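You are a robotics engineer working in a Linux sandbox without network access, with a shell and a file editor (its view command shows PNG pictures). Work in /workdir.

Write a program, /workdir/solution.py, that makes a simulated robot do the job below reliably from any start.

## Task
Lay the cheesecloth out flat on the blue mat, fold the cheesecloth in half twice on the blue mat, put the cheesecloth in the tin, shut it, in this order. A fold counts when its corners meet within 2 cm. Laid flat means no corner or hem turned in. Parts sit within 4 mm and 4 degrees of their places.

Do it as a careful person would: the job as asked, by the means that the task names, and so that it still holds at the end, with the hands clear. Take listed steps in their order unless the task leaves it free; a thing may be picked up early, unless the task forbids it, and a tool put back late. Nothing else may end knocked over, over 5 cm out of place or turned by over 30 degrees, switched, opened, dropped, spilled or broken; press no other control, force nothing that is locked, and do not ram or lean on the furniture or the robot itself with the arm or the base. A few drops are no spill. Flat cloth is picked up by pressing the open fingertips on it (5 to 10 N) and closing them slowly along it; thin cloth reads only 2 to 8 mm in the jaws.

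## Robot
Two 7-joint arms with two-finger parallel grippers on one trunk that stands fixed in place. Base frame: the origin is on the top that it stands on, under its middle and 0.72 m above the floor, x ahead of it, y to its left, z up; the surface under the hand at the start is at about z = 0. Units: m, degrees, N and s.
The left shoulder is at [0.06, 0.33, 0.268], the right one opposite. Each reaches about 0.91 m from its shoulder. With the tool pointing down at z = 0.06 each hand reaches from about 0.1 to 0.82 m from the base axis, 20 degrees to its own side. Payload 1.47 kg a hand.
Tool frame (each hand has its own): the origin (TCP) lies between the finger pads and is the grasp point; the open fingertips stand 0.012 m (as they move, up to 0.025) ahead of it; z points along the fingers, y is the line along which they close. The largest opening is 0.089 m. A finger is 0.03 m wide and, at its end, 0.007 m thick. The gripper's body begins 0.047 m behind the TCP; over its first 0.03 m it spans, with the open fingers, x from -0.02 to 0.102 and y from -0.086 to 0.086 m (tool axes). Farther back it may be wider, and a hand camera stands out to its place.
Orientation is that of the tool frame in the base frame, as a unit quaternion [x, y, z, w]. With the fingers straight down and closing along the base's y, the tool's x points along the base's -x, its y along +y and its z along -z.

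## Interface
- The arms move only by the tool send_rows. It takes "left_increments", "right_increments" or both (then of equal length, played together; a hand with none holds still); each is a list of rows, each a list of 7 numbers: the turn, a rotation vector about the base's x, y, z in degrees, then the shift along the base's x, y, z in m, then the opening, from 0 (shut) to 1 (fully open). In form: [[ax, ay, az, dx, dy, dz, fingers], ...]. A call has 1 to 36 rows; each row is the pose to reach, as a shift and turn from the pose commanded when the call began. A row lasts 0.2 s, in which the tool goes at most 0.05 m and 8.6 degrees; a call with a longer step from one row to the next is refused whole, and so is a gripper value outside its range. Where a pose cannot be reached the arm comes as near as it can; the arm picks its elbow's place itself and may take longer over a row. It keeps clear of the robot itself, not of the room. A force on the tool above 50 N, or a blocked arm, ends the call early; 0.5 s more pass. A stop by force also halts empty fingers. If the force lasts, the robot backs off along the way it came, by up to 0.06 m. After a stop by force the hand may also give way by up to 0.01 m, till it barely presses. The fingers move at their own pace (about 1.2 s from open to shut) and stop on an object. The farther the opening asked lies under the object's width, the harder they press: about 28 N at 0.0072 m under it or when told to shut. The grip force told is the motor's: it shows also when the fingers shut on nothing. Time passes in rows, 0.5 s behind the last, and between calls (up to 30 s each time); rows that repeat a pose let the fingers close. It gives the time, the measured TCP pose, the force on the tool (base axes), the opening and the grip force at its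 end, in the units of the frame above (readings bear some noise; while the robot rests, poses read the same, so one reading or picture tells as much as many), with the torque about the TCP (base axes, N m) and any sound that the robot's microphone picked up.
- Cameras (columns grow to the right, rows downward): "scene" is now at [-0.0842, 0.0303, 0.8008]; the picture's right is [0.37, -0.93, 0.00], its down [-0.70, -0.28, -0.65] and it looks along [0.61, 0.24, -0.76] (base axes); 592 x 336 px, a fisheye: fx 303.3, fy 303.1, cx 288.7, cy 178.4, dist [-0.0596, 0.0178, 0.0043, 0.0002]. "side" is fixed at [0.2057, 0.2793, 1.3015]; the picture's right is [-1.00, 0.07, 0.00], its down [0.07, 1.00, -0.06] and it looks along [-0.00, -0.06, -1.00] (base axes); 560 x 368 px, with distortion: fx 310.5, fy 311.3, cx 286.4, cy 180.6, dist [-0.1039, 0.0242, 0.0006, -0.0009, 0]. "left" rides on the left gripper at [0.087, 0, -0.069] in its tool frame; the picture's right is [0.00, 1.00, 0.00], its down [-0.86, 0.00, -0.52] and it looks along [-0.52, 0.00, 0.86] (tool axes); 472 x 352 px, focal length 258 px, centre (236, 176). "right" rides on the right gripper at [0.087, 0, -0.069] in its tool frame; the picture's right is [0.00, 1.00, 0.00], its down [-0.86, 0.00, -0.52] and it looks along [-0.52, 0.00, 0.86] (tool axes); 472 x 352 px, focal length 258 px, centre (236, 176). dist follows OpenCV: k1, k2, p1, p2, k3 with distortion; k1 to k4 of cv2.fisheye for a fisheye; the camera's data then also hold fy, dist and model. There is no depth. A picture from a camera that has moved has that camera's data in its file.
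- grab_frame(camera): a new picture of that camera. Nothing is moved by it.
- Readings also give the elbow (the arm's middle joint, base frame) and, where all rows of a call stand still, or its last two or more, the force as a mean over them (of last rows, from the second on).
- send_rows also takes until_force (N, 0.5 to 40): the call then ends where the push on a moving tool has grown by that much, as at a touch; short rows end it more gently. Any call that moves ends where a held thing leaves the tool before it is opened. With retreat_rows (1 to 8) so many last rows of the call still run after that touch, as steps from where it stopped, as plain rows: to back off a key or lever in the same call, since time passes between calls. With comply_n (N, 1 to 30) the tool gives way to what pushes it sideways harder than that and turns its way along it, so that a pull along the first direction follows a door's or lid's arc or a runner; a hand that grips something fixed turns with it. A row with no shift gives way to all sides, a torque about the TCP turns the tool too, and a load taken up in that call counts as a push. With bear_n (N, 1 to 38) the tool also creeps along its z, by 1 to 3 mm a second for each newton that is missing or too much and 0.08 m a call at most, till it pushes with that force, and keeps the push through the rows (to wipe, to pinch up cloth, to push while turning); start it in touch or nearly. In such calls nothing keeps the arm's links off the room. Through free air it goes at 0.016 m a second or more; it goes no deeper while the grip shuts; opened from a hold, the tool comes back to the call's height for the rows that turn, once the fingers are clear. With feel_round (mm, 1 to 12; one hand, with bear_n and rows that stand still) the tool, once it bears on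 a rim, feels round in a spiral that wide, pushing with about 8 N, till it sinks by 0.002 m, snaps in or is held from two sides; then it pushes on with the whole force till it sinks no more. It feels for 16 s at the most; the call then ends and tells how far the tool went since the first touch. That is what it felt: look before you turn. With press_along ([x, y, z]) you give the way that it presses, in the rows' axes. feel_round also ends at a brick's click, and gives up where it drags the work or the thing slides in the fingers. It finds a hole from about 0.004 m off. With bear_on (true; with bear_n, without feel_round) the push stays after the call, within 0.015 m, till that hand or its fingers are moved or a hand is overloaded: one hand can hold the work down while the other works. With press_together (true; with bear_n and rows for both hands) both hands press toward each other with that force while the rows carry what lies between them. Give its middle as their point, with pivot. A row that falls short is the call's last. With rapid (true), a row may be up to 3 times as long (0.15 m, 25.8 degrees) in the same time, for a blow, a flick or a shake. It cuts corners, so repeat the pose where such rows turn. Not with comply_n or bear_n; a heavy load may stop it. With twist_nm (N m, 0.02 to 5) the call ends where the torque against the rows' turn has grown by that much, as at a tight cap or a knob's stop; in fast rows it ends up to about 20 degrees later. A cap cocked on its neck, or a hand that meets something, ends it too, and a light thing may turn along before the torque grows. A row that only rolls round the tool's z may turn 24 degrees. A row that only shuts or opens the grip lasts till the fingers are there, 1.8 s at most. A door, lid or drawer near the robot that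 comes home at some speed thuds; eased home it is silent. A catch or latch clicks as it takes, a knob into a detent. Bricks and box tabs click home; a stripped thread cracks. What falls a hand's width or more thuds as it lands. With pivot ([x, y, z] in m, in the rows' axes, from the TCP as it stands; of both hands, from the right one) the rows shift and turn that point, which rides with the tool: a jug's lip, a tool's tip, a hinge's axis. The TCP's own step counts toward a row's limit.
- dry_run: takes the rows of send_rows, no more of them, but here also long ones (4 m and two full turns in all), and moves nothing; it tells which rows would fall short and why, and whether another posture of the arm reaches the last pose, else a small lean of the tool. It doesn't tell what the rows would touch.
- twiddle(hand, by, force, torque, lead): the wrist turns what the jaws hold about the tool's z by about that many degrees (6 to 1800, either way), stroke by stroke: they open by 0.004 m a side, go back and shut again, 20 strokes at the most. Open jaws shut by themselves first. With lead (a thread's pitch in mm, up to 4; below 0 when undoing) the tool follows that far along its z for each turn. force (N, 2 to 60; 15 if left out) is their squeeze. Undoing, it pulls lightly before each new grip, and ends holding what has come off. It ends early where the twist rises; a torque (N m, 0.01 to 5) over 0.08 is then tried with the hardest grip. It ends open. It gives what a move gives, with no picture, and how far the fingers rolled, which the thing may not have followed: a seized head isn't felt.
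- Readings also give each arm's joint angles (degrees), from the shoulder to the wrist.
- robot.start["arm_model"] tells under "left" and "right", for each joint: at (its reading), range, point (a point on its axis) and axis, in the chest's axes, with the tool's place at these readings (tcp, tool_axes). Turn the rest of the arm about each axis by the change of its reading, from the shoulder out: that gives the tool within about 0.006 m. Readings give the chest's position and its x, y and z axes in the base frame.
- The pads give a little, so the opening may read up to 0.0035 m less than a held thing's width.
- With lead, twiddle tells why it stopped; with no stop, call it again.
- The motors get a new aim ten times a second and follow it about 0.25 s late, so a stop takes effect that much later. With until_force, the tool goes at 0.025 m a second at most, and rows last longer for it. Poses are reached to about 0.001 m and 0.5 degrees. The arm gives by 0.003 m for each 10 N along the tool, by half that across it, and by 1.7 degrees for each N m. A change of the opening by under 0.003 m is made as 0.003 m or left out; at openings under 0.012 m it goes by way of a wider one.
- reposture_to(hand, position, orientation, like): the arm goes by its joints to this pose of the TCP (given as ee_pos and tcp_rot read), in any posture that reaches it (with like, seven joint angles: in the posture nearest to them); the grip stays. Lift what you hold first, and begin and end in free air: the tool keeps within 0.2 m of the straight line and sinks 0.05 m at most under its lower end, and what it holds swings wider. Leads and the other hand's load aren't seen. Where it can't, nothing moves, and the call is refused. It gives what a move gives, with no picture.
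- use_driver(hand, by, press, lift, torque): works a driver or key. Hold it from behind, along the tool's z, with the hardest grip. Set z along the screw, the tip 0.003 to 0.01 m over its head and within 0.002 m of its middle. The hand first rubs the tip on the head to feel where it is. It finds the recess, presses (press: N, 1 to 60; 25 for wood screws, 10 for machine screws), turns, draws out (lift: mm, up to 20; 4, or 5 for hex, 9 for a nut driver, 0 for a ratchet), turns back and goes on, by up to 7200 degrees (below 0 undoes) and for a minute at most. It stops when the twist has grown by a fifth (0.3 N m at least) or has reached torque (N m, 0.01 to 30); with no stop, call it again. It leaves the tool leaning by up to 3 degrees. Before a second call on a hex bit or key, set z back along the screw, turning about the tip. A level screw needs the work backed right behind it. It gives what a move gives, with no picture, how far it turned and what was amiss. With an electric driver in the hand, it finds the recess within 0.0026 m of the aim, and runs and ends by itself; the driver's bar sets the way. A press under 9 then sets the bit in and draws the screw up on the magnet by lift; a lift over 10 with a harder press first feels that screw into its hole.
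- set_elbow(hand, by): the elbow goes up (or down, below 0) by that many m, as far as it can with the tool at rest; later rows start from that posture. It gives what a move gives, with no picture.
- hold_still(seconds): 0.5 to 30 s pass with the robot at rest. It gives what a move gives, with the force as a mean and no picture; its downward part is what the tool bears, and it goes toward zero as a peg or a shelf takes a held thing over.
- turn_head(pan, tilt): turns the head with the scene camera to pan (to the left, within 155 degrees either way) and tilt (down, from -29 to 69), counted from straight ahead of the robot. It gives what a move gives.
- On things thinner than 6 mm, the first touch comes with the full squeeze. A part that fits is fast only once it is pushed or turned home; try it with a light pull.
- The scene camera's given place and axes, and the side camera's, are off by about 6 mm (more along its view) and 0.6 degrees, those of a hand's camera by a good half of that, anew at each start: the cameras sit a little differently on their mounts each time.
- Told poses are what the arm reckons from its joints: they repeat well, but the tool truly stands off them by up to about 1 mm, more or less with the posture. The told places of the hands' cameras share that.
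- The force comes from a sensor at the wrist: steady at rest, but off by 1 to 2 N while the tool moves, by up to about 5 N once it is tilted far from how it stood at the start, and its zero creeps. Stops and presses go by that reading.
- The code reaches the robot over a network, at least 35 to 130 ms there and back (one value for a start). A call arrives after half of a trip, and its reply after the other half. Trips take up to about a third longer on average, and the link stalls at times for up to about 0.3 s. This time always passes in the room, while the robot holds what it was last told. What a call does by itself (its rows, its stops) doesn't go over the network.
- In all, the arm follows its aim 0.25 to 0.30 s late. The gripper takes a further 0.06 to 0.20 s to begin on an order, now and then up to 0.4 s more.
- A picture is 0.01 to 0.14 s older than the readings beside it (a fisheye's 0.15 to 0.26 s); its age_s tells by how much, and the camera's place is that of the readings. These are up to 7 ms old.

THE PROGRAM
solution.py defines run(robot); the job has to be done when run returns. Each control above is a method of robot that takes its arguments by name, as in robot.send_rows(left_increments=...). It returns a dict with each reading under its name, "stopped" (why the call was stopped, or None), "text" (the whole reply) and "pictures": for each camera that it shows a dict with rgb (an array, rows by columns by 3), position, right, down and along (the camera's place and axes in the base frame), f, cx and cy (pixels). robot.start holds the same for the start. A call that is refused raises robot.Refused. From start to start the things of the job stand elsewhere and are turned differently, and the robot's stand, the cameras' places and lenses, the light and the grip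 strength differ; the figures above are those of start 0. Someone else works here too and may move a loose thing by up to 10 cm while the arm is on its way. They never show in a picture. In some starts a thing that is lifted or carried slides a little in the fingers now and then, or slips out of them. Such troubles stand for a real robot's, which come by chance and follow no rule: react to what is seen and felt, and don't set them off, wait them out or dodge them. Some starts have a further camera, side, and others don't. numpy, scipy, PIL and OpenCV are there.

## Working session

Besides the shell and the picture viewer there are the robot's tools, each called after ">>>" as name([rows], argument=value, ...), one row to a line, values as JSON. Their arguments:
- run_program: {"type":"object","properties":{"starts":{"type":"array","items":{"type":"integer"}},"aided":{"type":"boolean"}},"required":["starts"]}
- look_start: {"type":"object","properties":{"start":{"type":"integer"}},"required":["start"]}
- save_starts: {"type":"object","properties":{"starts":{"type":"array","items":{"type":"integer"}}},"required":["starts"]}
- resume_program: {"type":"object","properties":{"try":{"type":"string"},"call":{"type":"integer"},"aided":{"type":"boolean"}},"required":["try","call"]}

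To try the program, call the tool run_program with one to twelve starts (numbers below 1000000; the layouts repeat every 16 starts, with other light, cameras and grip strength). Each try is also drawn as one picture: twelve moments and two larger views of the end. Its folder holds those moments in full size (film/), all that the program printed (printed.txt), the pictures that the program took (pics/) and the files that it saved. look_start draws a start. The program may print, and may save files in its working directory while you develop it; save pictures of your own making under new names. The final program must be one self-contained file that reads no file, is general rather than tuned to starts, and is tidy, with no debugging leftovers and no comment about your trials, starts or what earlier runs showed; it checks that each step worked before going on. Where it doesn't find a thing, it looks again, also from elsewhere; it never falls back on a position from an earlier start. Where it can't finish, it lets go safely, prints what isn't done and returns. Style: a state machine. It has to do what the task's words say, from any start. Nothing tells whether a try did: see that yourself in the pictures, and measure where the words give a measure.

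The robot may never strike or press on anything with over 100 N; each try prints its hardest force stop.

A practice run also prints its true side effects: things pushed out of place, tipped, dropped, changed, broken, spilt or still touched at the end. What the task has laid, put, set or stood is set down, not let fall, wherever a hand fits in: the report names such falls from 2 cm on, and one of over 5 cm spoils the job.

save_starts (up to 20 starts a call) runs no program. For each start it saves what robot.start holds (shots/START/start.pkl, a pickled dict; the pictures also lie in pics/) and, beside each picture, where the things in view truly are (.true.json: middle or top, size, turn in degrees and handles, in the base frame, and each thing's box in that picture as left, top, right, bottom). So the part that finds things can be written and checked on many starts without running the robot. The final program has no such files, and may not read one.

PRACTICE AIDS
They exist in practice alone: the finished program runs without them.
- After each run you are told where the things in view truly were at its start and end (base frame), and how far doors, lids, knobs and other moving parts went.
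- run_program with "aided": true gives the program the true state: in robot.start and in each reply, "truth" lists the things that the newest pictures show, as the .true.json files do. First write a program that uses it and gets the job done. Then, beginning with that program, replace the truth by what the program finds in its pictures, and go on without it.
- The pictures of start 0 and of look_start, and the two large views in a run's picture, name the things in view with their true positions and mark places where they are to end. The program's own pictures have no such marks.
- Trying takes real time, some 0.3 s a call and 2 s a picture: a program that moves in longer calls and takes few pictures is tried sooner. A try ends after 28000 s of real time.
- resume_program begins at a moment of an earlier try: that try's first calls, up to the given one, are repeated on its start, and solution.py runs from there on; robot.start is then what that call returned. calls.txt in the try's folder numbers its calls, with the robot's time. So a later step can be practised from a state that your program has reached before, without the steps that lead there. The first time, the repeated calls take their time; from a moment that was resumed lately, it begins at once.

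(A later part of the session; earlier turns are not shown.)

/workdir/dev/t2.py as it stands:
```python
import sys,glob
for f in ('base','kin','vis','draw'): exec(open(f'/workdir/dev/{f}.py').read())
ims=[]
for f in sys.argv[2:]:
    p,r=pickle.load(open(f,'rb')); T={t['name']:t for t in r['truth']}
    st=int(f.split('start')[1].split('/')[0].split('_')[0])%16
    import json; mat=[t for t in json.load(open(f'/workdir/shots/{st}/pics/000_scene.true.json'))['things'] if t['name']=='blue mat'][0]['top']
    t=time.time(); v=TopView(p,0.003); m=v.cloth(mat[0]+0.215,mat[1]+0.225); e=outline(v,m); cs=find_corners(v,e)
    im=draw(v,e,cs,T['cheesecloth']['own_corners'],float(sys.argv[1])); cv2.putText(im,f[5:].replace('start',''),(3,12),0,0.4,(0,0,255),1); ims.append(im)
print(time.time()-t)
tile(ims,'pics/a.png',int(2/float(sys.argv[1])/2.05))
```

```bash
cd /workdir; for s in 1 2 3; do cat runs/008_start$s/log.txt; done; cat runs/008_start2/kin.log | cut -c1-250 | head -30; python3 dev/t2.py 0.24 runs/008_start[1]/p*kite* runs/008_start[23]/p00[2-6]*kite* runs/008_start[13]/p*laid*
```

```text
heap 4 [[0.127, -0.19, 0.001], [0.116, -0.099, 0.001], [0.158, -0.024, 0.002], [0.363, -0.167, 0.001]] 0.37
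    C([0.368, -0.168] ang 88 out -18 run 84,94 blunt 3.4 sc 0.62) 3
    C([0.082, -0.155] ang 94 out -155 run 24,74 blunt 2.4 sc 0.60) None
    C([0.101, -0.087] ang 100 out 127 run 68,30 blunt 2.3 sc 0.55) None
pinch {'right': 0.0032} {'right': 0.0029} 9.2
kite45 31 [[0.339, -0.061, 0.001], [0.208, 0.061, 0.006], [0.475, -0.057, 0.001], [0.323, -0.287, 0.001]] 0.54
    C([0.206, 0.06] ang 94 out 122 run 74,88 blunt 2.3 sc 0.88) 1
kite90 40 [[0.378, -0.108, 0.001], [0.193, 0.01, 0.002], [0.367, -0.005, 0.001], [0.337, -0.288, 0.002]] 0.44
    C([0.194, 0.011] ang 94 out 165 run 76,58 blunt 2.2 sc 0.88) 1
    C([0.409, -0.013] ang 100 out 31 run 178,80 blunt 2.7 sc 0.56) None
kite135 50 [[0.396, -0.049, 0.001], [0.276, 0.044, 0.001], [0.344, -0.015, 0.001], [0.344, -0.277, 0.007]] 0.4
    C([0.276, 0.045] ang 94 out 67 run 58,46 blunt 2.3 sc 0.87) 1
    C([0.387, -0.02] ang 103 out 34 run 104,24 blunt 1.3 sc 0.33) None
    C([0.338, -0.273] ang 83 out -68 run 236,18 blunt 1.4 sc 0.05) 3
kite-45 61 [[0.318, -0.044, 0.015], [0.465, 0.006, -0.029], [0.332, -0.065, 0.011], [0.317, -0.277, 0.002]] 0.41
    C([0.284, -0.068] ang 89 out 143 run 174,32 blunt 2.9 sc 0.73) None
    C([0.317, -0.046] ang 101 out 130 run 20,60 blunt 2.1 sc 0.33) 0
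kite0 71 [[0.334, -0.147, 0.001], [0.291, 0.061, 0.006], [0.38, -0.045, 0.001], [0.32, -0.281, 0.001]] 0.4
    C([0.29, 0.061] ang 106 out 97 run 26,56 blunt 1.6 sc 0.27) 1
    C([0.322, -0.268] ang 73 out -122 run 18,64 blunt 2.2 sc 0.02) 3
kite45 81 [[0.354, -0.147, 0.001], [0.238, 0.036, 0.004], [0.359, -0.026, 0.001], [0.325, -0.286, 0.001]] 0.41
    C([0.238, 0.037] ang 96 out 138 run 76,72 blunt 2.4 sc 0.81) 1
kite90 91 [[0.379, -0.12, 0.001], [0.231, 0.046, 0.004], [0.364, -0.043, 0.001], [0.339, -0.287, 0.004]] 0.44
    C([0.23, 0.048] ang 102 out 132 run 78,32 blunt 0.6 sc 0.49) 1
kite135 100 [[0.441, -0.067, 0.001], [0.256, 0.017, 0.001], [0.348, -0.014, 0.001], [0.34, -0.278, 0.004]] 0.42
    C([0.438, -0.065] ang 92 out 23 run 56,230 blunt 1.9 sc 0.95) 0
    C([0.278, 0.033] ang 93 out 61 run 44,20 blunt 2.3 sc 0.52) None
    C([0.237, 0.022] ang 106 out 142 run 96,46 blunt 1.2 sc 0.37) None
    C([0.39, -0.023] ang 104 out 32 run 118,24 blunt 0.6 sc 0.30) None
    C([0.338, -0.272] ang 103 out -71 run 232,18 blunt 0.4 sc 0.03) 3
pinch {'left': 0.0026} {'left': 0.0026} 5.0
stretch [0.3604 0.3332 0.3556] [0.359  0.125  0.3564] [ 0.1 -6.9 -0.4] [ 0.1  6.3 -0.2] 0.0026 0.0026
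{'name': 'cheesecloth', 'centre': [0.351, 0.223, 0.242], 'corners': [[0.308, 0.301, 0.105], [0.317, 0.12, 0.122], [0.393, 0.126, 0.33], [0.364, 0.352, 0.341]], 'top_z': 0.356, 'own_corners': [[0.361, 0.345, 0.316], [0.343, 0.298, 0.109], [0.311, 0.162, 0.122], [0.381, 0.117, 0.317]], 'lies_open': 0.15}
laid 131 [[0.152, 0.352, 0.004], [0.34, 0.355, 0.011], [0.319, 0.147, 0.004], [0.206, 0.129, 0.004]] 0.53
    C([0.346, 0.358] ang 90 out 53 run 164,208 blunt 2.3 sc 0.96) 1
    C([0.15, 0.146] ang 101 out -167 run 46,34 blunt 2.4 sc 0.56) None
    C([0.35, 0.105] ang 101 out -57 run 32,156 blunt 3.0 sc 0.42) None
    C([0.153, 0.349] ang 105 out 122 run 22,28 blunt 0.6 sc 0.26) 0
heap 5 [[0.134, -0.193, 0.004], [0.153, -0.105, 0.001], [0.207, -0.071, 0.001], [0.358, -0.258, 0.002]] 0.36
    C([0.36, -0.258] ang 93 out -29 run 92,78 blunt 2.4 sc 0.89) 3
    C([0.195, -0.082] ang 89 out 150 run 72,18 blunt 2.1 sc 0.51) None
    C([0.127, -0.223] ang 80 out -168 run 46,14 blunt 2.6 sc 0.30) None
    C([0.131, -0.197] ang 123 out 164 run 20,28 blunt 0.6 sc 0.01) 0
    C([0.208, -0.079] ang 134 out 81 run 16,44 blunt 0.6 sc 0.00) 2
pinch {'right': 0.0025} {'right': 0.0025} 5.2
kite90 27 [[0.351, -0.083, 0.001], [0.258, 0.049, 0.001], [0.404, -0.074, 0.004], [0.336, -0.292, 0.001]] 0.38
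    C([0.375, -0.013] ang 88 out 8 run 136,28 blunt 2.4 sc 0.77) None
    C([0.261, 0.056] ang 110 out 119 run 56,16 blunt 0.7 sc 0.10) 1
    C([0.409, -0.067] ang 81 out 23 run 24,50 blunt 4.9 sc 0.07) 2
kite135 37 [[0.39, -0.053, 0.001], [0.277, 0.055, 0.005], [0.405, -0.061, 0.001], [0.345, -0.28, 0.003]] 0.39
    C([0.277, 0.061] ang 99 out 108 run 74,30 blunt 2.4 sc 0.55) 1
    C([0.406, -0.055] ang 94 out 15 run 20,50 blunt 1.3 sc 0.51) 2
    C([0.341, -0.268] ang 99 out -60 run 236,20 blunt 0.4 sc 0.04) 3
kite-45 49 [[0.306, -0.127, 0.001], [0.327, 0.037, 0.004], [0.385, -0.12, 0.001], [0.316, -0.274, 0.001]] 0.36
    C([0.329, 0.043] ang 95 out 90 run 88,142 blunt 1.8 sc 0.87) 1
kite0 58 [[0.343, -0.1, 0.001], [0.337, 0.067, 0.008], [0.385, -0.093, 0.001], [0.317, -0.285, 0.001]] 0.41
    C([0.339, 0.073] ang 100 out 92 run 124,140 blunt 1.7 sc 0.62) 1
kite45 68 [[0.334, -0.104, 0.001], [0.304, 0.064, 0.012], [0.377, -0.084, 0.001], [0.327, -0.294, 0.003]] 0.43
    C([0.304, 0.069] ang 102 out 105 run 120,58 blunt 2.0 sc 0.57) 1
kite90 77 [[0.329, -0.125, 0.001], [0.308, 0.059, 0.01], [0.358, -0.098, 0.001], [0.334, -0.291, 0.001]] 0.4
    C([0.31, 0.065] ang 108 out 96 run 24,36 blunt 1.7 sc 0.20) 1
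kite135 87 [[0.368, -0.061, 0.001], [0.244, -0.013, 0.013], [0.379, -0.043, 0.001], [0.342, -0.281, 0.004]] 0.31
    C([0.243, -0.009] ang 90 out 156 run 100,74 blunt 1.7 sc 0.99) 1
    C([0.34, -0.269] ang 89 out -67 run 124,18 blunt 1.2 sc 0.05) 3
kite-45 100 [[0.308, -0.111, 0.001], [0.371, 0.025, 0.024], [0.352, -0.149, 0.001], [0.318, -0.274, 0.002]] 0.35
    C([0.378, 0.029] ang 106 out 58 run 36,40 blunt 3.8 sc 0.17) 1
kite0 110 [[0.34, -0.126, 0.001], [0.345, 0.068, 0.011], [0.363, -0.118, 0.001], [0.317, -0.283, 0.001]] 0.46
    C([0.347, 0.073] ang 103 out 92 run 134,146 blunt 1.6 sc 0.48) 1
kite45 121 [[0.344, -0.113, 0.001], [0.318, 0.068, 0.014], [0.37, -0.097, 0.001], [0.323, -0.286, 0.002]] 0.45
    C([0.32, 0.074] ang 103 out 101 run 138,140 blunt 2.3 sc 0.51) 1
heap 4 [[0.234, -0.184, 0.001], [0.236, -0.085, 0.001], [0.239, -0.028, 0.008], [0.46, -0.141, 0.002]] 0.37
    C([0.459, -0.143] ang 93 out -18 run 86,98 blunt 2.6 sc 0.86) 3
    C([0.188, -0.139] ang 96 out -164 run 32,78 blunt 2.4 sc 0.73) None
    C([0.222, -0.068] ang 86 out 110 run 76,40 blunt 4.1 sc 0.33) None
    C([0.245, -0.04] ang 60 out 158 run 34,52 blunt 2.7 sc 0.01) 2
pinch {'right': 0.0023} {'right': 0.0023} 4.9
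kite135 27 [[0.372, -0.045, 0.001], [0.194, -0.025, 0.001], [0.348, -0.031, 0.003], [0.344, -0.28, 0.003]] 0.38
    C([0.4, -0.049] ang 96 out 24 run 184,242 blunt 2.0 sc 0.81) None
    C([0.195, -0.028] ang 95 out -177 run 26,58 blunt 2.0 sc 0.63) 1
    C([0.341, -0.279] ang 83 out -64 run 248,18 blunt 0.8 sc 0.05) 3
kite-45 38 [[0.315, -0.07, 0.001], [0.405, 0.007, 0.034], [0.374, -0.153, 0.001], [0.317, -0.275, 0.003]] 0.4
    C([0.311, -0.273] ang 115 out -135 run 24,146 blunt 0.5 sc 0.01) 3
kite0 47 [[0.307, -0.042, 0.001], [0.397, 0.053, 0.005], [0.374, -0.118, 0.001], [0.319, -0.284, 0.001]] 0.4
    C([0.4, 0.05] ang 95 out 72 run 60,88 blunt 3.3 sc 0.57) 1
    C([0.321, -0.279] ang 104 out -131 run 24,254 blunt 0.9 sc 0.03) 3
kite45 56 [[0.284, -0.067, 0.001], [0.359, 0.07, 0.008], [0.364, -0.104, 0.001], [0.326, -0.291, 0.002]] 0.47
    C([0.361, 0.065] ang 102 out 88 run 148,56 blunt 1.9 sc 0.56) 1
    C([0.316, -0.286] ang 86 out -103 run 24,152 blunt 0.7 sc 0.07) 3
kite90 65 [[0.385, -0.084, 0.001], [0.293, 0.045, 0.008], [0.38, -0.076, 0.001], [0.336, -0.289, 0.003]] 0.34
    C([0.294, 0.041] ang 97 out 114 run 100,98 blunt 1.3 sc 0.80) 1
    C([0.338, -0.295] ang 95 out -54 run 292,24 blunt 1.0 sc 0.06) 3
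kite135 75 [[0.382, -0.049, 0.001], [0.237, -0.031, 0.024], [0.38, -0.041, 0.001], [0.342, -0.281, 0.005]] 0.35
    C([0.231, -0.043] ang 84 out -152 run 18,40 blunt 2.7 sc 0.43) 1
    C([0.381, -0.044] ang 100 out 47 run 24,40 blunt 1.9 sc 0.43) 2
    C([0.34, -0.279] ang 92 out -62 run 222,18 blunt 1.0 sc 0.05) 3
pinch {'left': 0.0041} {'left': 0.0041} 4.5
stretch [0.4111 0.3367 0.3541] [0.4111 0.117  0.3552] [ 0.  -2.2  0.2] [-0.1  2.3  0. ] 0.0041 0.0023
{'name': 'cheesecloth', 'centre': [0.401, 0.259, 0.285], 'corners': [[0.369, 0.346, 0.178], [0.405, 0.117, 0.344], [0.438, 0.121, 0.322], [0.416, 0.353, 0.333]], 'top_z': 0.353, 'own_corners': [[0.412, 0.343, 0.326], [0.376, 0.279, 0.156], [0.403, 0.342, 0.32], [0.413, 0.112, 0.318]], 'lies_open': 0.17}
laid 106 [[0.207, 0.351, 0.018], [0.332, 0.305, 0.004], [0.201, 0.344, 0.01], [0.228, 0.115, 0.004]] 0.29
goto right Pose([0.2618, -0.258, 0.1808],-180.0,[15.0, 0.0]) [26.0, -75.0, 0.0, 177.0, -7.0, 65.0, 28.0] [28.1, -71.3, -0.9, 173.4, -8.5, 65.7, 23.7] [-0.169, -0.4539, 0.4121] 4.7
goto right Pose([0.3318, -0.2538, 0.122],-72.5,[0.0, 0.0]) [16.0, -29.0, 0.0, 162.0, -0.0, 46.0, -92.0] [16.6, -28.5, -1.0, 162.4, -0.7, 46.0, -91.2] [-0.0291, -0.3581, 0.551] 3.4
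right Pose([0.3318, -0.2538, 0.082],-72.5,[0.0, 0.0]) [17.0, -21.0, -1.0, 165.0, -1.0, 36.0, -91.0] [16.8, -21.7, -1.5, 165.5, -0.7, 36.2, -91.5] [0.005, -0.348, 0.56] [0.0041, -0.3481, 0.5601]
right Pose([0.3318, -0.2538, 0.032],-72.5,[0.0, 0.0]) [17.0, -9.0, -1.0, 167.0, -1.0, 22.0, -91.0] [17.2, -9.0, -1.7, 166.8, -0.4, 22.4, -91.6] [0.064, -0.33, 0.566] [0.066, -0.3301, 0.5659]
right Pose([0.3318, -0.2538, 0.062],-72.5,[0.0, 0.0]) [17.0, -17.0, -2.0, 166.0, -1.0, 31.0, -91.0] [17.2, -16.5, -1.9, 166.4, -0.7, 30.2, -91.5] [0.027, -0.342, 0.564] [0.0289, -0.3412, 0.5639]
goto left Pose([0.38, 0.4938, 0.2708],-90.0,[-0.0, 15.0]) [-19.0, -27.0, 0.0, 138.0, -16.0, 65.0, 77.0] [-19.3, -27.5, 0.3, 138.0, -15.2, 65.2, 76.9] [-0.0231, 0.3002, 0.5519] 2.3
left Pose([0.38, 0.4938, 0.2708],-90.0,[-0.0, 15.0]) [-19.0, -27.0, 0.0, 138.0, -15.0, 65.0, 77.0] [-19.5, -27.3, 0.7, 137.9, -15.6, 65.4, 77.3] [-0.023, 0.3, 0.552] [-0.0221, 0.3, 0.5532]
right Pose([0.33, 0.17, 0.42],-90.0,[0.0, 0.0]) [46.0, 29.0, 29.0, 48.0, -14.0, 106.0, -22.0] [47.1, 29.1, 27.4, 47.6, -13.5, 105.7, -22.4] [0.168, -0.18, 0.501] [0.167, -0.1791, 0.5019]
left Pose([0.33, 0.0338, 0.2508],-90.0,[-0.0, 15.0]) [-5.0, -8.0, 55.0, 117.0, -3.0, 79.0, 140.0] [-5.5, -8.3, 55.5, 116.9, -3.1, 79.2, 139.8] [0.053, 0.286, 0.562] [0.0508, 0.286, 0.562]
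right Pose([0.33, -0.28, 0.04],-90.0,[0.0, 0.0]) [10.0, -13.0, 1.0, 168.0, 1.0, 25.0, -80.0] [11.9, -13.2, -1.7, 168.3, -1.0, 24.9, -78.6] [0.045, -0.332, 0.565] [0.0449, -0.3349, 0.565]
left Pose([0.38, 0.4938, 0.2708],-90.0,[-0.0, 15.0]) [-22.0, -27.0, 2.0, 138.0, -14.0, 65.0, 76.0] [-21.0, -27.5, 1.8, 138.0, -14.6, 65.1, 76.1] [-0.021, 0.295, 0.552] [-0.0221, 0.296, 0.5521]
right Pose([0.33, 0.17, 0.42],-45.0,[0.0, 0.0]) [48.0, 29.0, 26.0, 48.0, -13.0, 106.0, -68.0] [48.3, 29.7, 25.5, 46.2, -12.7, 106.5, -67.9] [0.166, -0.179, 0.502] [0.167, -0.1761, 0.4993]
left Pose([0.33, 0.0338, 0.2508],-90.0,[-0.0, 15.0]) [-7.0, -9.0, 57.0, 117.0, -3.0, 79.0, 140.0] [-5.6, -8.2, 55.5, 117.1, -3.1, 79.0, 140.1] [0.05, 0.284, 0.562] [0.0519, 0.2861, 0.562]
right Pose([0.33, -0.28, 0.04],-45.0,[0.0, 0.0]) [11.0, -13.0, -1.0, 168.0, -0.0, 25.0, -124.0] [13.7, -13.0, -3.7, 168.4, -2.1, 24.4, -123.1] [0.045, -0.334, 0.565] [0.0461, -0.337, 0.5649]
left Pose([0.38, 0.4938, 0.2708],-90.0,[-0.0, 15.0]) [-21.0, -27.0, 2.0, 138.0, -14.0, 65.0, 76.0] [-21.0, -27.8, 1.9, 138.3, -14.5, 64.8, 76.3] [-0.022, 0.296, 0.552] [-0.024, 0.2959, 0.5522]
right Pose([0.33, 0.17, 0.42],-225.0,[0.0, 0.0]) [40.0, 32.0, 42.0, 47.0, -21.0, 107.0, 116.0] [42.4, 31.4, 38.3, 46.4, -19.8, 107.3, 115.5] [0.18, -0.183, 0.497] [0.1771, -0.1798, 0.4972]
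left Pose([0.33, 0.0338, 0.2508],-90.0,[-0.0, 15.0]) [-7.0, -9.0, 57.0, 117.0, -3.0, 79.0, 140.0] [-5.7, -8.5, 55.4, 117.1, -2.5, 79.1, 139.7] [0.05, 0.284, 0.562] [0.0499, 0.286, 0.562]
right Pose([0.33, -0.28, 0.04],-225.0,[0.0, 0.0]) [-2.0, -13.0, 15.0, 168.0, 8.0, 25.0, 50.0] [-0.6, -13.5, 13.0, 168.3, 7.2, 24.9, 50.3] [0.042, -0.316, 0.565] [0.0419, -0.3181, 0.5648]
left Pose([0.38, 0.4938, 0.2708],-90.0,[-0.0, 15.0]) [-22.0, -27.0, 3.0, 138.0, -14.0, 65.0, 76.0] [-21.5, -26.9, 2.3, 137.6, -14.5, 65.5, 76.3] [-0.021, 0.295, 0.552] [-0.0189, 0.297, 0.5529]
right Pose([0.33, 0.17, 0.42],-180.0,[0.0, 0.0]) [41.0, 31.0, 41.0, 47.0, -21.0, 107.0, 71.0] [41.4, 31.0, 39.3, 47.4, -19.8, 106.6, 70.5] [0.179, -0.182, 0.498] [0.177, -0.182, 0.498]
left Pose([0.33, 0.0338, 0.2508],-90.0,[-0.0, 15.0]) [-8.0, -9.0, 58.0, 117.0, -3.0, 79.0, 139.0] [-6.2, -8.0, 56.5, 116.7, -3.5, 79.4, 140.0] [0.05, 0.284, 0.562] [0.0531, 0.2849, 0.562]
right Pose([0.33, -0.28, 0.04],-180.0,[0.0, 0.0]) [-3.0, -13.0, 15.0, 168.0, 8.0, 25.0, 5.0] [1.4, -13.1, 10.6, 168.3, 6.1, 24.7, 6.2] [0.042, -0.315, 0.565] [0.0432, -0.321, 0.565]
left Pose([0.38, 0.4938, 0.2708],-90.0,[-0.0, 15.0]) [-22.0, -27.0, 3.0, 138.0, -14.0, 65.0, 76.0] [-21.5, -27.5, 2.1, 138.0, -14.3, 64.9, 75.9] [-0.021, 0.294, 0.552] [-0.0221, 0.2959, 0.5519]
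right Pose([0.33, 0.17, 0.42],-135.0,[0.0, 0.0]) [42.0, 31.0, 39.0, 47.0, -20.0, 107.0, 25.0] [42.9, 31.1, 36.9, 46.4, -18.8, 107.1, 25.3] [0.177, -0.182, 0.498] [0.1758, -0.1791, 0.4969]
left Pose([0.33, 0.0338, 0.2508],-90.0,[-0.0, 15.0]) [-8.0, -9.0, 58.0, 117.0, -2.0, 79.0, 139.0] [-8.3, -9.0, 58.0, 117.2, -2.3, 78.7, 139.2] [0.049, 0.284, 0.562] [0.0481, 0.283, 0.5619]
right Pose([0.33, -0.28, 0.04],-135.0,[0.0, 0.0]) [-0.0, -13.0, 13.0, 168.0, 7.0, 25.0, -39.0] [3.8, -13.6, 7.9, 168.6, 4.2, 24.6, -37.5] [0.042, -0.318, 0.565] [0.0409, -0.324, 0.565]
left Pose([0.38, 0.4938, 0.2708],-90.0,[-0.0, 15.0]) [-23.0, -27.0, 4.0, 138.0, -14.0, 65.0, 75.0] [-22.7, -27.6, 3.6, 138.0, -14.1, 65.1, 76.3] [-0.02, 0.292, 0.552] [-0.0208, 0.2931, 0.5519]
right Pose([0.33, 0.17, 0.42],-90.0,[0.0, 0.0]) [43.0, 30.0, 36.0, 47.0, -18.0, 106.0, -20.0] [43.0, 30.7, 36.0, 46.8, -18.1, 106.8, -20.3] [0.175, -0.182, 0.499] [0.1749, -0.18, 0.4978]
left Pose([0.33, 0.0338, 0.2508],-90.0,[-0.0, 15.0]) [-10.0, -9.0, 59.0, 117.0, -2.0, 79.0, 139.0] [-7.6, -8.3, 57.3, 116.9, -2.5, 79.2, 139.4] [0.047, 0.282, 0.562] [0.0519, 0.284, 0.562]
right Pose([0.33, -0.28, 0.04],-90.0,[0.0, 0.0]) [1.0, -13.0, 11.0, 168.0, 6.0, 25.0, -84.0] [4.9, -13.3, 6.4, 168.5, 4.0, 24.7, -82.8] [0.043, -0.32, 0.565] [0.043, -0.3259, 0.5651]
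0.1326131820678711
```

View /workdir/pics/a.png

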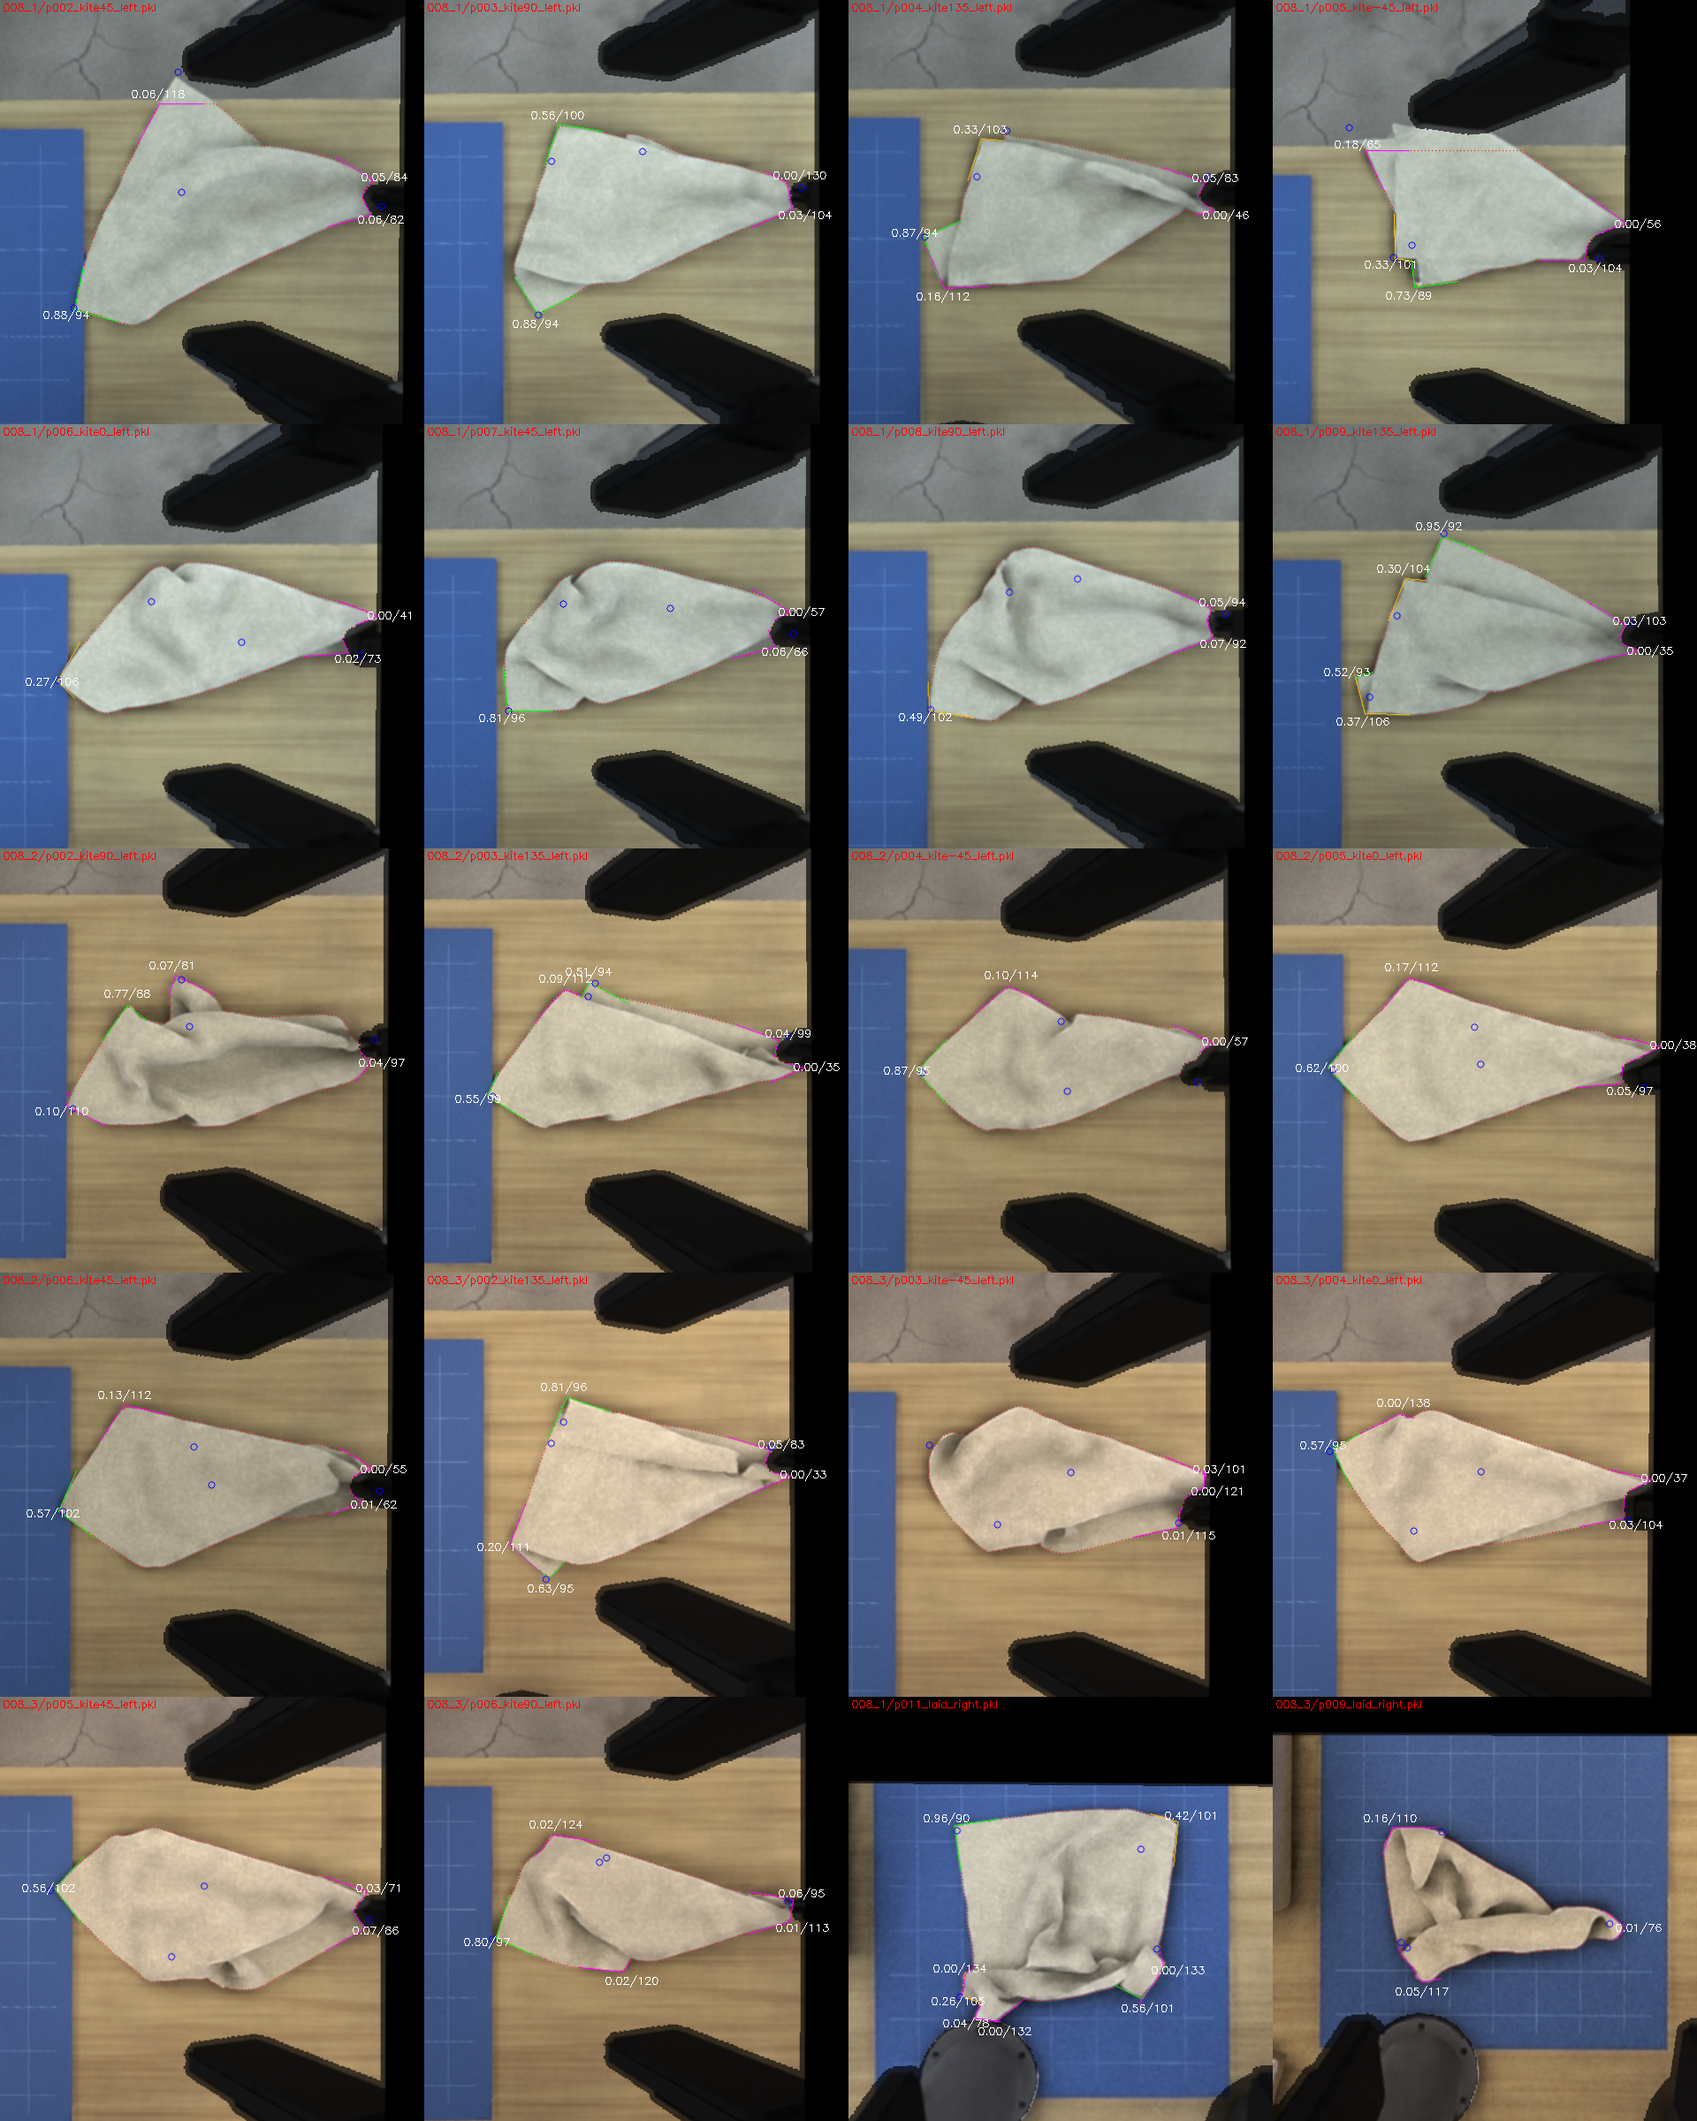

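```bash
cd /workdir; python3 -c "
import pickle,numpy as np
np.set_printoptions(precision=3,suppress=True,linewidth=150)
for s in (0,1,5):
    st=pickle.load(open(f'shots/{s}/start.pkl','rb'))
    if s==0:
        print([k for k in st])
        for h in ('left','right'):
            m=st['arm_model'][h]
            for k,v in m.items(): print(h,k,np.array(v).tolist())
    print(st['chest position'],st['chest axes'],st['head pan, tilt'],st['left_ee_pos'],st['right_ee_pos'],st['left_tcp_rot'],st['right_tcp_rot'],{k:(p['f'],p['cx'],p['cy'],p['rgb'].shape) for k,p in st['pictures'].items()})
for s in range(16):
    st=pickle.load(open(f'shots/{s}/start.pkl','rb')); print(s,st['left_ee_pos'],st['right_ee_pos'],st['head pan, tilt'],st['pictures']['left']['f'],st['pictures']['right']['f'],st['left_elbow'],st['right_elbow'])
"
```

```text
['stopped', 'text', 'time', 'left_ee_pos', 'left_tcp_rot', 'left_ft_force', 'left_ft_torque', 'left_finger_gap', 'left_gripper_force', 'left_joint angles', 'left_elbow', 'right_ee_pos', 'right_tcp_rot', 'right_ft_force', 'right_ft_torque', 'right_finger_gap', 'right_gripper_force', 'right_joint angles', 'right_elbow', 'chest position', 'chest axes', 'head pan, tilt', 'pictures', 'arm_model']
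left at [-85.22, -15.26, -3.13, 116.28, -0.9, 78.99, 92.0]
left range [[-175.0, 175.0], [-116.0, 118.0], [-175.0, 175.0], [-3.0, 181.0], [-175.0, 175.0], [-95.0, 178.0], [-175.0, 175.0]]
left point [[0.06, 0.33, 0.0], [0.06, 0.33, 0.0], [0.0536, 0.2531, 0.2827], [0.0549, 0.3038, 0.2965], [0.0655, 0.6546, 0.307], [0.0655, 0.6546, 0.307], [0.068, 0.7305, 0.21]]
left axis [[0.0, 0.0, -1.0], [-0.9965, 0.0833, 0.0], [0.0219, 0.2624, -0.9647], [-0.9994, 0.0306, -0.0144], [-0.0328, -0.981, 0.1914], [-0.9994, 0.0337, 0.0011], [0.0011, 0.0003, 1.0]]
left slides [False, False, False, False, False, False, False]
left tcp [0.0678, 0.7305, 0.0602]
left tool_axes [[-1.0, -0.0012, 0.0011], [-0.0012, 1.0, -0.0003], [-0.0011, -0.0003, -1.0]]
right at [41.52, 18.89, 5.71, 85.3, -1.89, 75.89, -132.6]
right range [[-175.0, 175.0], [-116.0, 118.0], [-175.0, 175.0], [-3.0, 181.0], [-175.0, 175.0], [-95.0, 178.0], [-175.0, 175.0]]
right point [[0.06, -0.33, 0.0], [0.06, -0.33, 0.0], [0.131, -0.2671, 0.2773], [0.1646, -0.2305, 0.2603], [0.4041, 0.0262, 0.2521], [0.4041, 0.0262, 0.2521], [0.4556, 0.0821, 0.1551]]
right axis [[0.0, 0.0, 1.0], [-0.6629, 0.7487, 0.0], [0.2424, 0.2146, 0.9462], [-0.7301, 0.6826, 0.0322], [0.6567, 0.7138, -0.2435], [-0.7359, 0.6771, 0.0003], [0.0, 0.0004, -1.0]]
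right slides [False, False, False, False, False, False, False]
right tcp [0.4556, 0.0822, 0.0053]
right tool_axes [[-1.0, 0.0003, 0.0], [0.0003, 1.0, 0.0004], [0.0, 0.0004, -1.0]]
[0.0001, 0.0, 0.2679] [[1.0, 0.0, 0.0], [0.0, 1.0, 0.0], [0.0, 0.0, 1.0]] [21.8, 49.2] [0.0678, 0.7305, 0.3283] [0.4555, 0.0821, 0.2733] [-0.001, 1.0, 0.0, -0.001] [0.0, 1.0, 0.0, 0.0] {'scene': (303.3, 288.7, 178.4, (336, 592, 3)), 'right': (258.4, 236.0, 176.0, (352, 472, 3)), 'left': (258.4, 236.0, 176.0, (352, 472, 3)), 'side': (310.5, 286.4, 180.6, (368, 560, 3))}
[0.0001, -0.0001, 0.2678] [[1.0, 0.0004, 0.0], [-0.0004, 1.0, 0.0], [0.0, 0.0, 1.0]] [37.2, 68.8] [0.3869, 0.531, 0.246] [0.3845, 0.0741, 0.3511] [0.0, 1.0, 0.0, -0.001] [0.0, 1.0, 0.0, 0.0] {'scene': (303.3, 288.7, 178.4, (336, 592, 3)), 'right': (258.4, 236.0, 176.0, (352, 472, 3)), 'left': (258.4, 236.0, 176.0, (352, 472, 3)), 'side': (261.7, 286.4, 180.6, (368, 560, 3))}
[0.0001, -0.0002, 0.2678] [[1.0, 0.0004, 0.0], [-0.0004, 1.0, 0.0], [0.0, 0.0, 1.0]] [49.9, 43.6] [0.0677, 0.731, 0.3519] [0.3857, 0.067, 0.3285] [-0.001, 1.0, 0.0, 0.001] [0.0, 1.0, 0.0, 0.0] {'scene': (303.3, 288.7, 178.4, (336, 592, 3)), 'right': (258.4, 236.0, 176.0, (352, 472, 3)), 'left': (258.4, 236.0, 176.0, (352, 472, 3)), 'side': (296.5, 286.4, 180.6, (368, 560, 3))}
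0 [0.0678, 0.7305, 0.3283] [0.4555, 0.0821, 0.2733] [21.8, 49.2] 258.4 258.4 [0.055, 0.3041, 0.5651] [0.165, -0.2301, 0.528]
1 [0.3869, 0.531, 0.246] [0.3845, 0.0741, 0.3511] [37.2, 68.8] 258.4 258.4 [0.0389, 0.296, 0.5629] [0.1208, -0.2581, 0.5501]
2 [0.4441, 0.4622, 0.2818] [0.4624, 0.0178, 0.3428] [37.9, 49.6] 258.4 258.4 [0.0621, 0.2759, 0.561] [0.1467, -0.266, 0.5449]
3 [0.1862, 0.7101, 0.3517] [0.4547, 0.0852, 0.3] [27.7, 68.8] 258.4 258.4 [0.05, 0.3069, 0.565] [0.1649, -0.228, 0.5272]
4 [0.375, 0.5195, 0.3256] [0.4624, 0.0176, 0.3202] [52.6, 49.5] 258.4 258.4 [0.0448, 0.25, 0.5542] [0.144, -0.266, 0.546]
5 [0.0677, 0.731, 0.3519] [0.3857, 0.067, 0.3285] [49.9, 43.6] 258.4 258.4 [0.0559, 0.305, 0.565] [0.1171, -0.2639, 0.553]
6 [0.0678, 0.7304, 0.3517] [0.3904, 0.0328, 0.3046] [12.7, 46.4] 258.4 258.4 [0.057, 0.3049, 0.565] [0.1029, -0.2839, 0.559]
7 [0.186, 0.7102, 0.3265] [0.3898, 0.0389, 0.3341] [44.6, 68.8] 258.4 258.4 [0.0499, 0.3051, 0.565] [0.1061, -0.2801, 0.5579]
8 [0.1862, 0.7105, 0.2929] [0.4618, 0.0306, 0.3259] [20.8, 68.8] 258.4 258.4 [0.05, 0.306, 0.5652] [0.1479, -0.2579, 0.543]
9 [0.0679, 0.7304, 0.2759] [0.3874, 0.0582, 0.3296] [11.1, 56.9] 258.4 258.4 [0.0579, 0.3061, 0.5652] [0.1139, -0.2689, 0.554]
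10 [0.068, 0.7303, 0.3068] [0.4598, 0.0526, 0.2716] [28.2, 44.9] 258.4 258.4 [0.057, 0.303, 0.564] [0.1548, -0.2448, 0.537]
11 [0.0683, 0.7304, 0.3521] [0.4616, 0.0317, 0.3205] [12.2, 68.8] 258.4 258.4 [0.0571, 0.305, 0.565] [0.15, -0.2588, 0.5432]
12 [0.4282, 0.4758, 0.2602] [0.3883, 0.0523, 0.3213] [24.2, 68.8] 258.4 258.4 [0.068, 0.253, 0.5548] [0.111, -0.2729, 0.556]
13 [0.0684, 0.7303, 0.3489] [0.4589, 0.0544, 0.2607] [37.8, 68.8] 258.4 258.4 [0.0561, 0.3049, 0.5649] [0.181, -0.2678, 0.5329]
14 [0.0937, 0.7291, 0.3017] [0.4625, -0.0141, 0.3025] [23.9, 45.3] 258.4 258.4 [0.0559, 0.3038, 0.565] [0.13, -0.2809, 0.5531]
15 [0.1859, 0.7102, 0.3514] [0.4625, 0.0197, 0.3497] [14.2, 68.8] 258.4 258.4 [0.0439, 0.3089, 0.5649] [0.1471, -0.263, 0.545]
```

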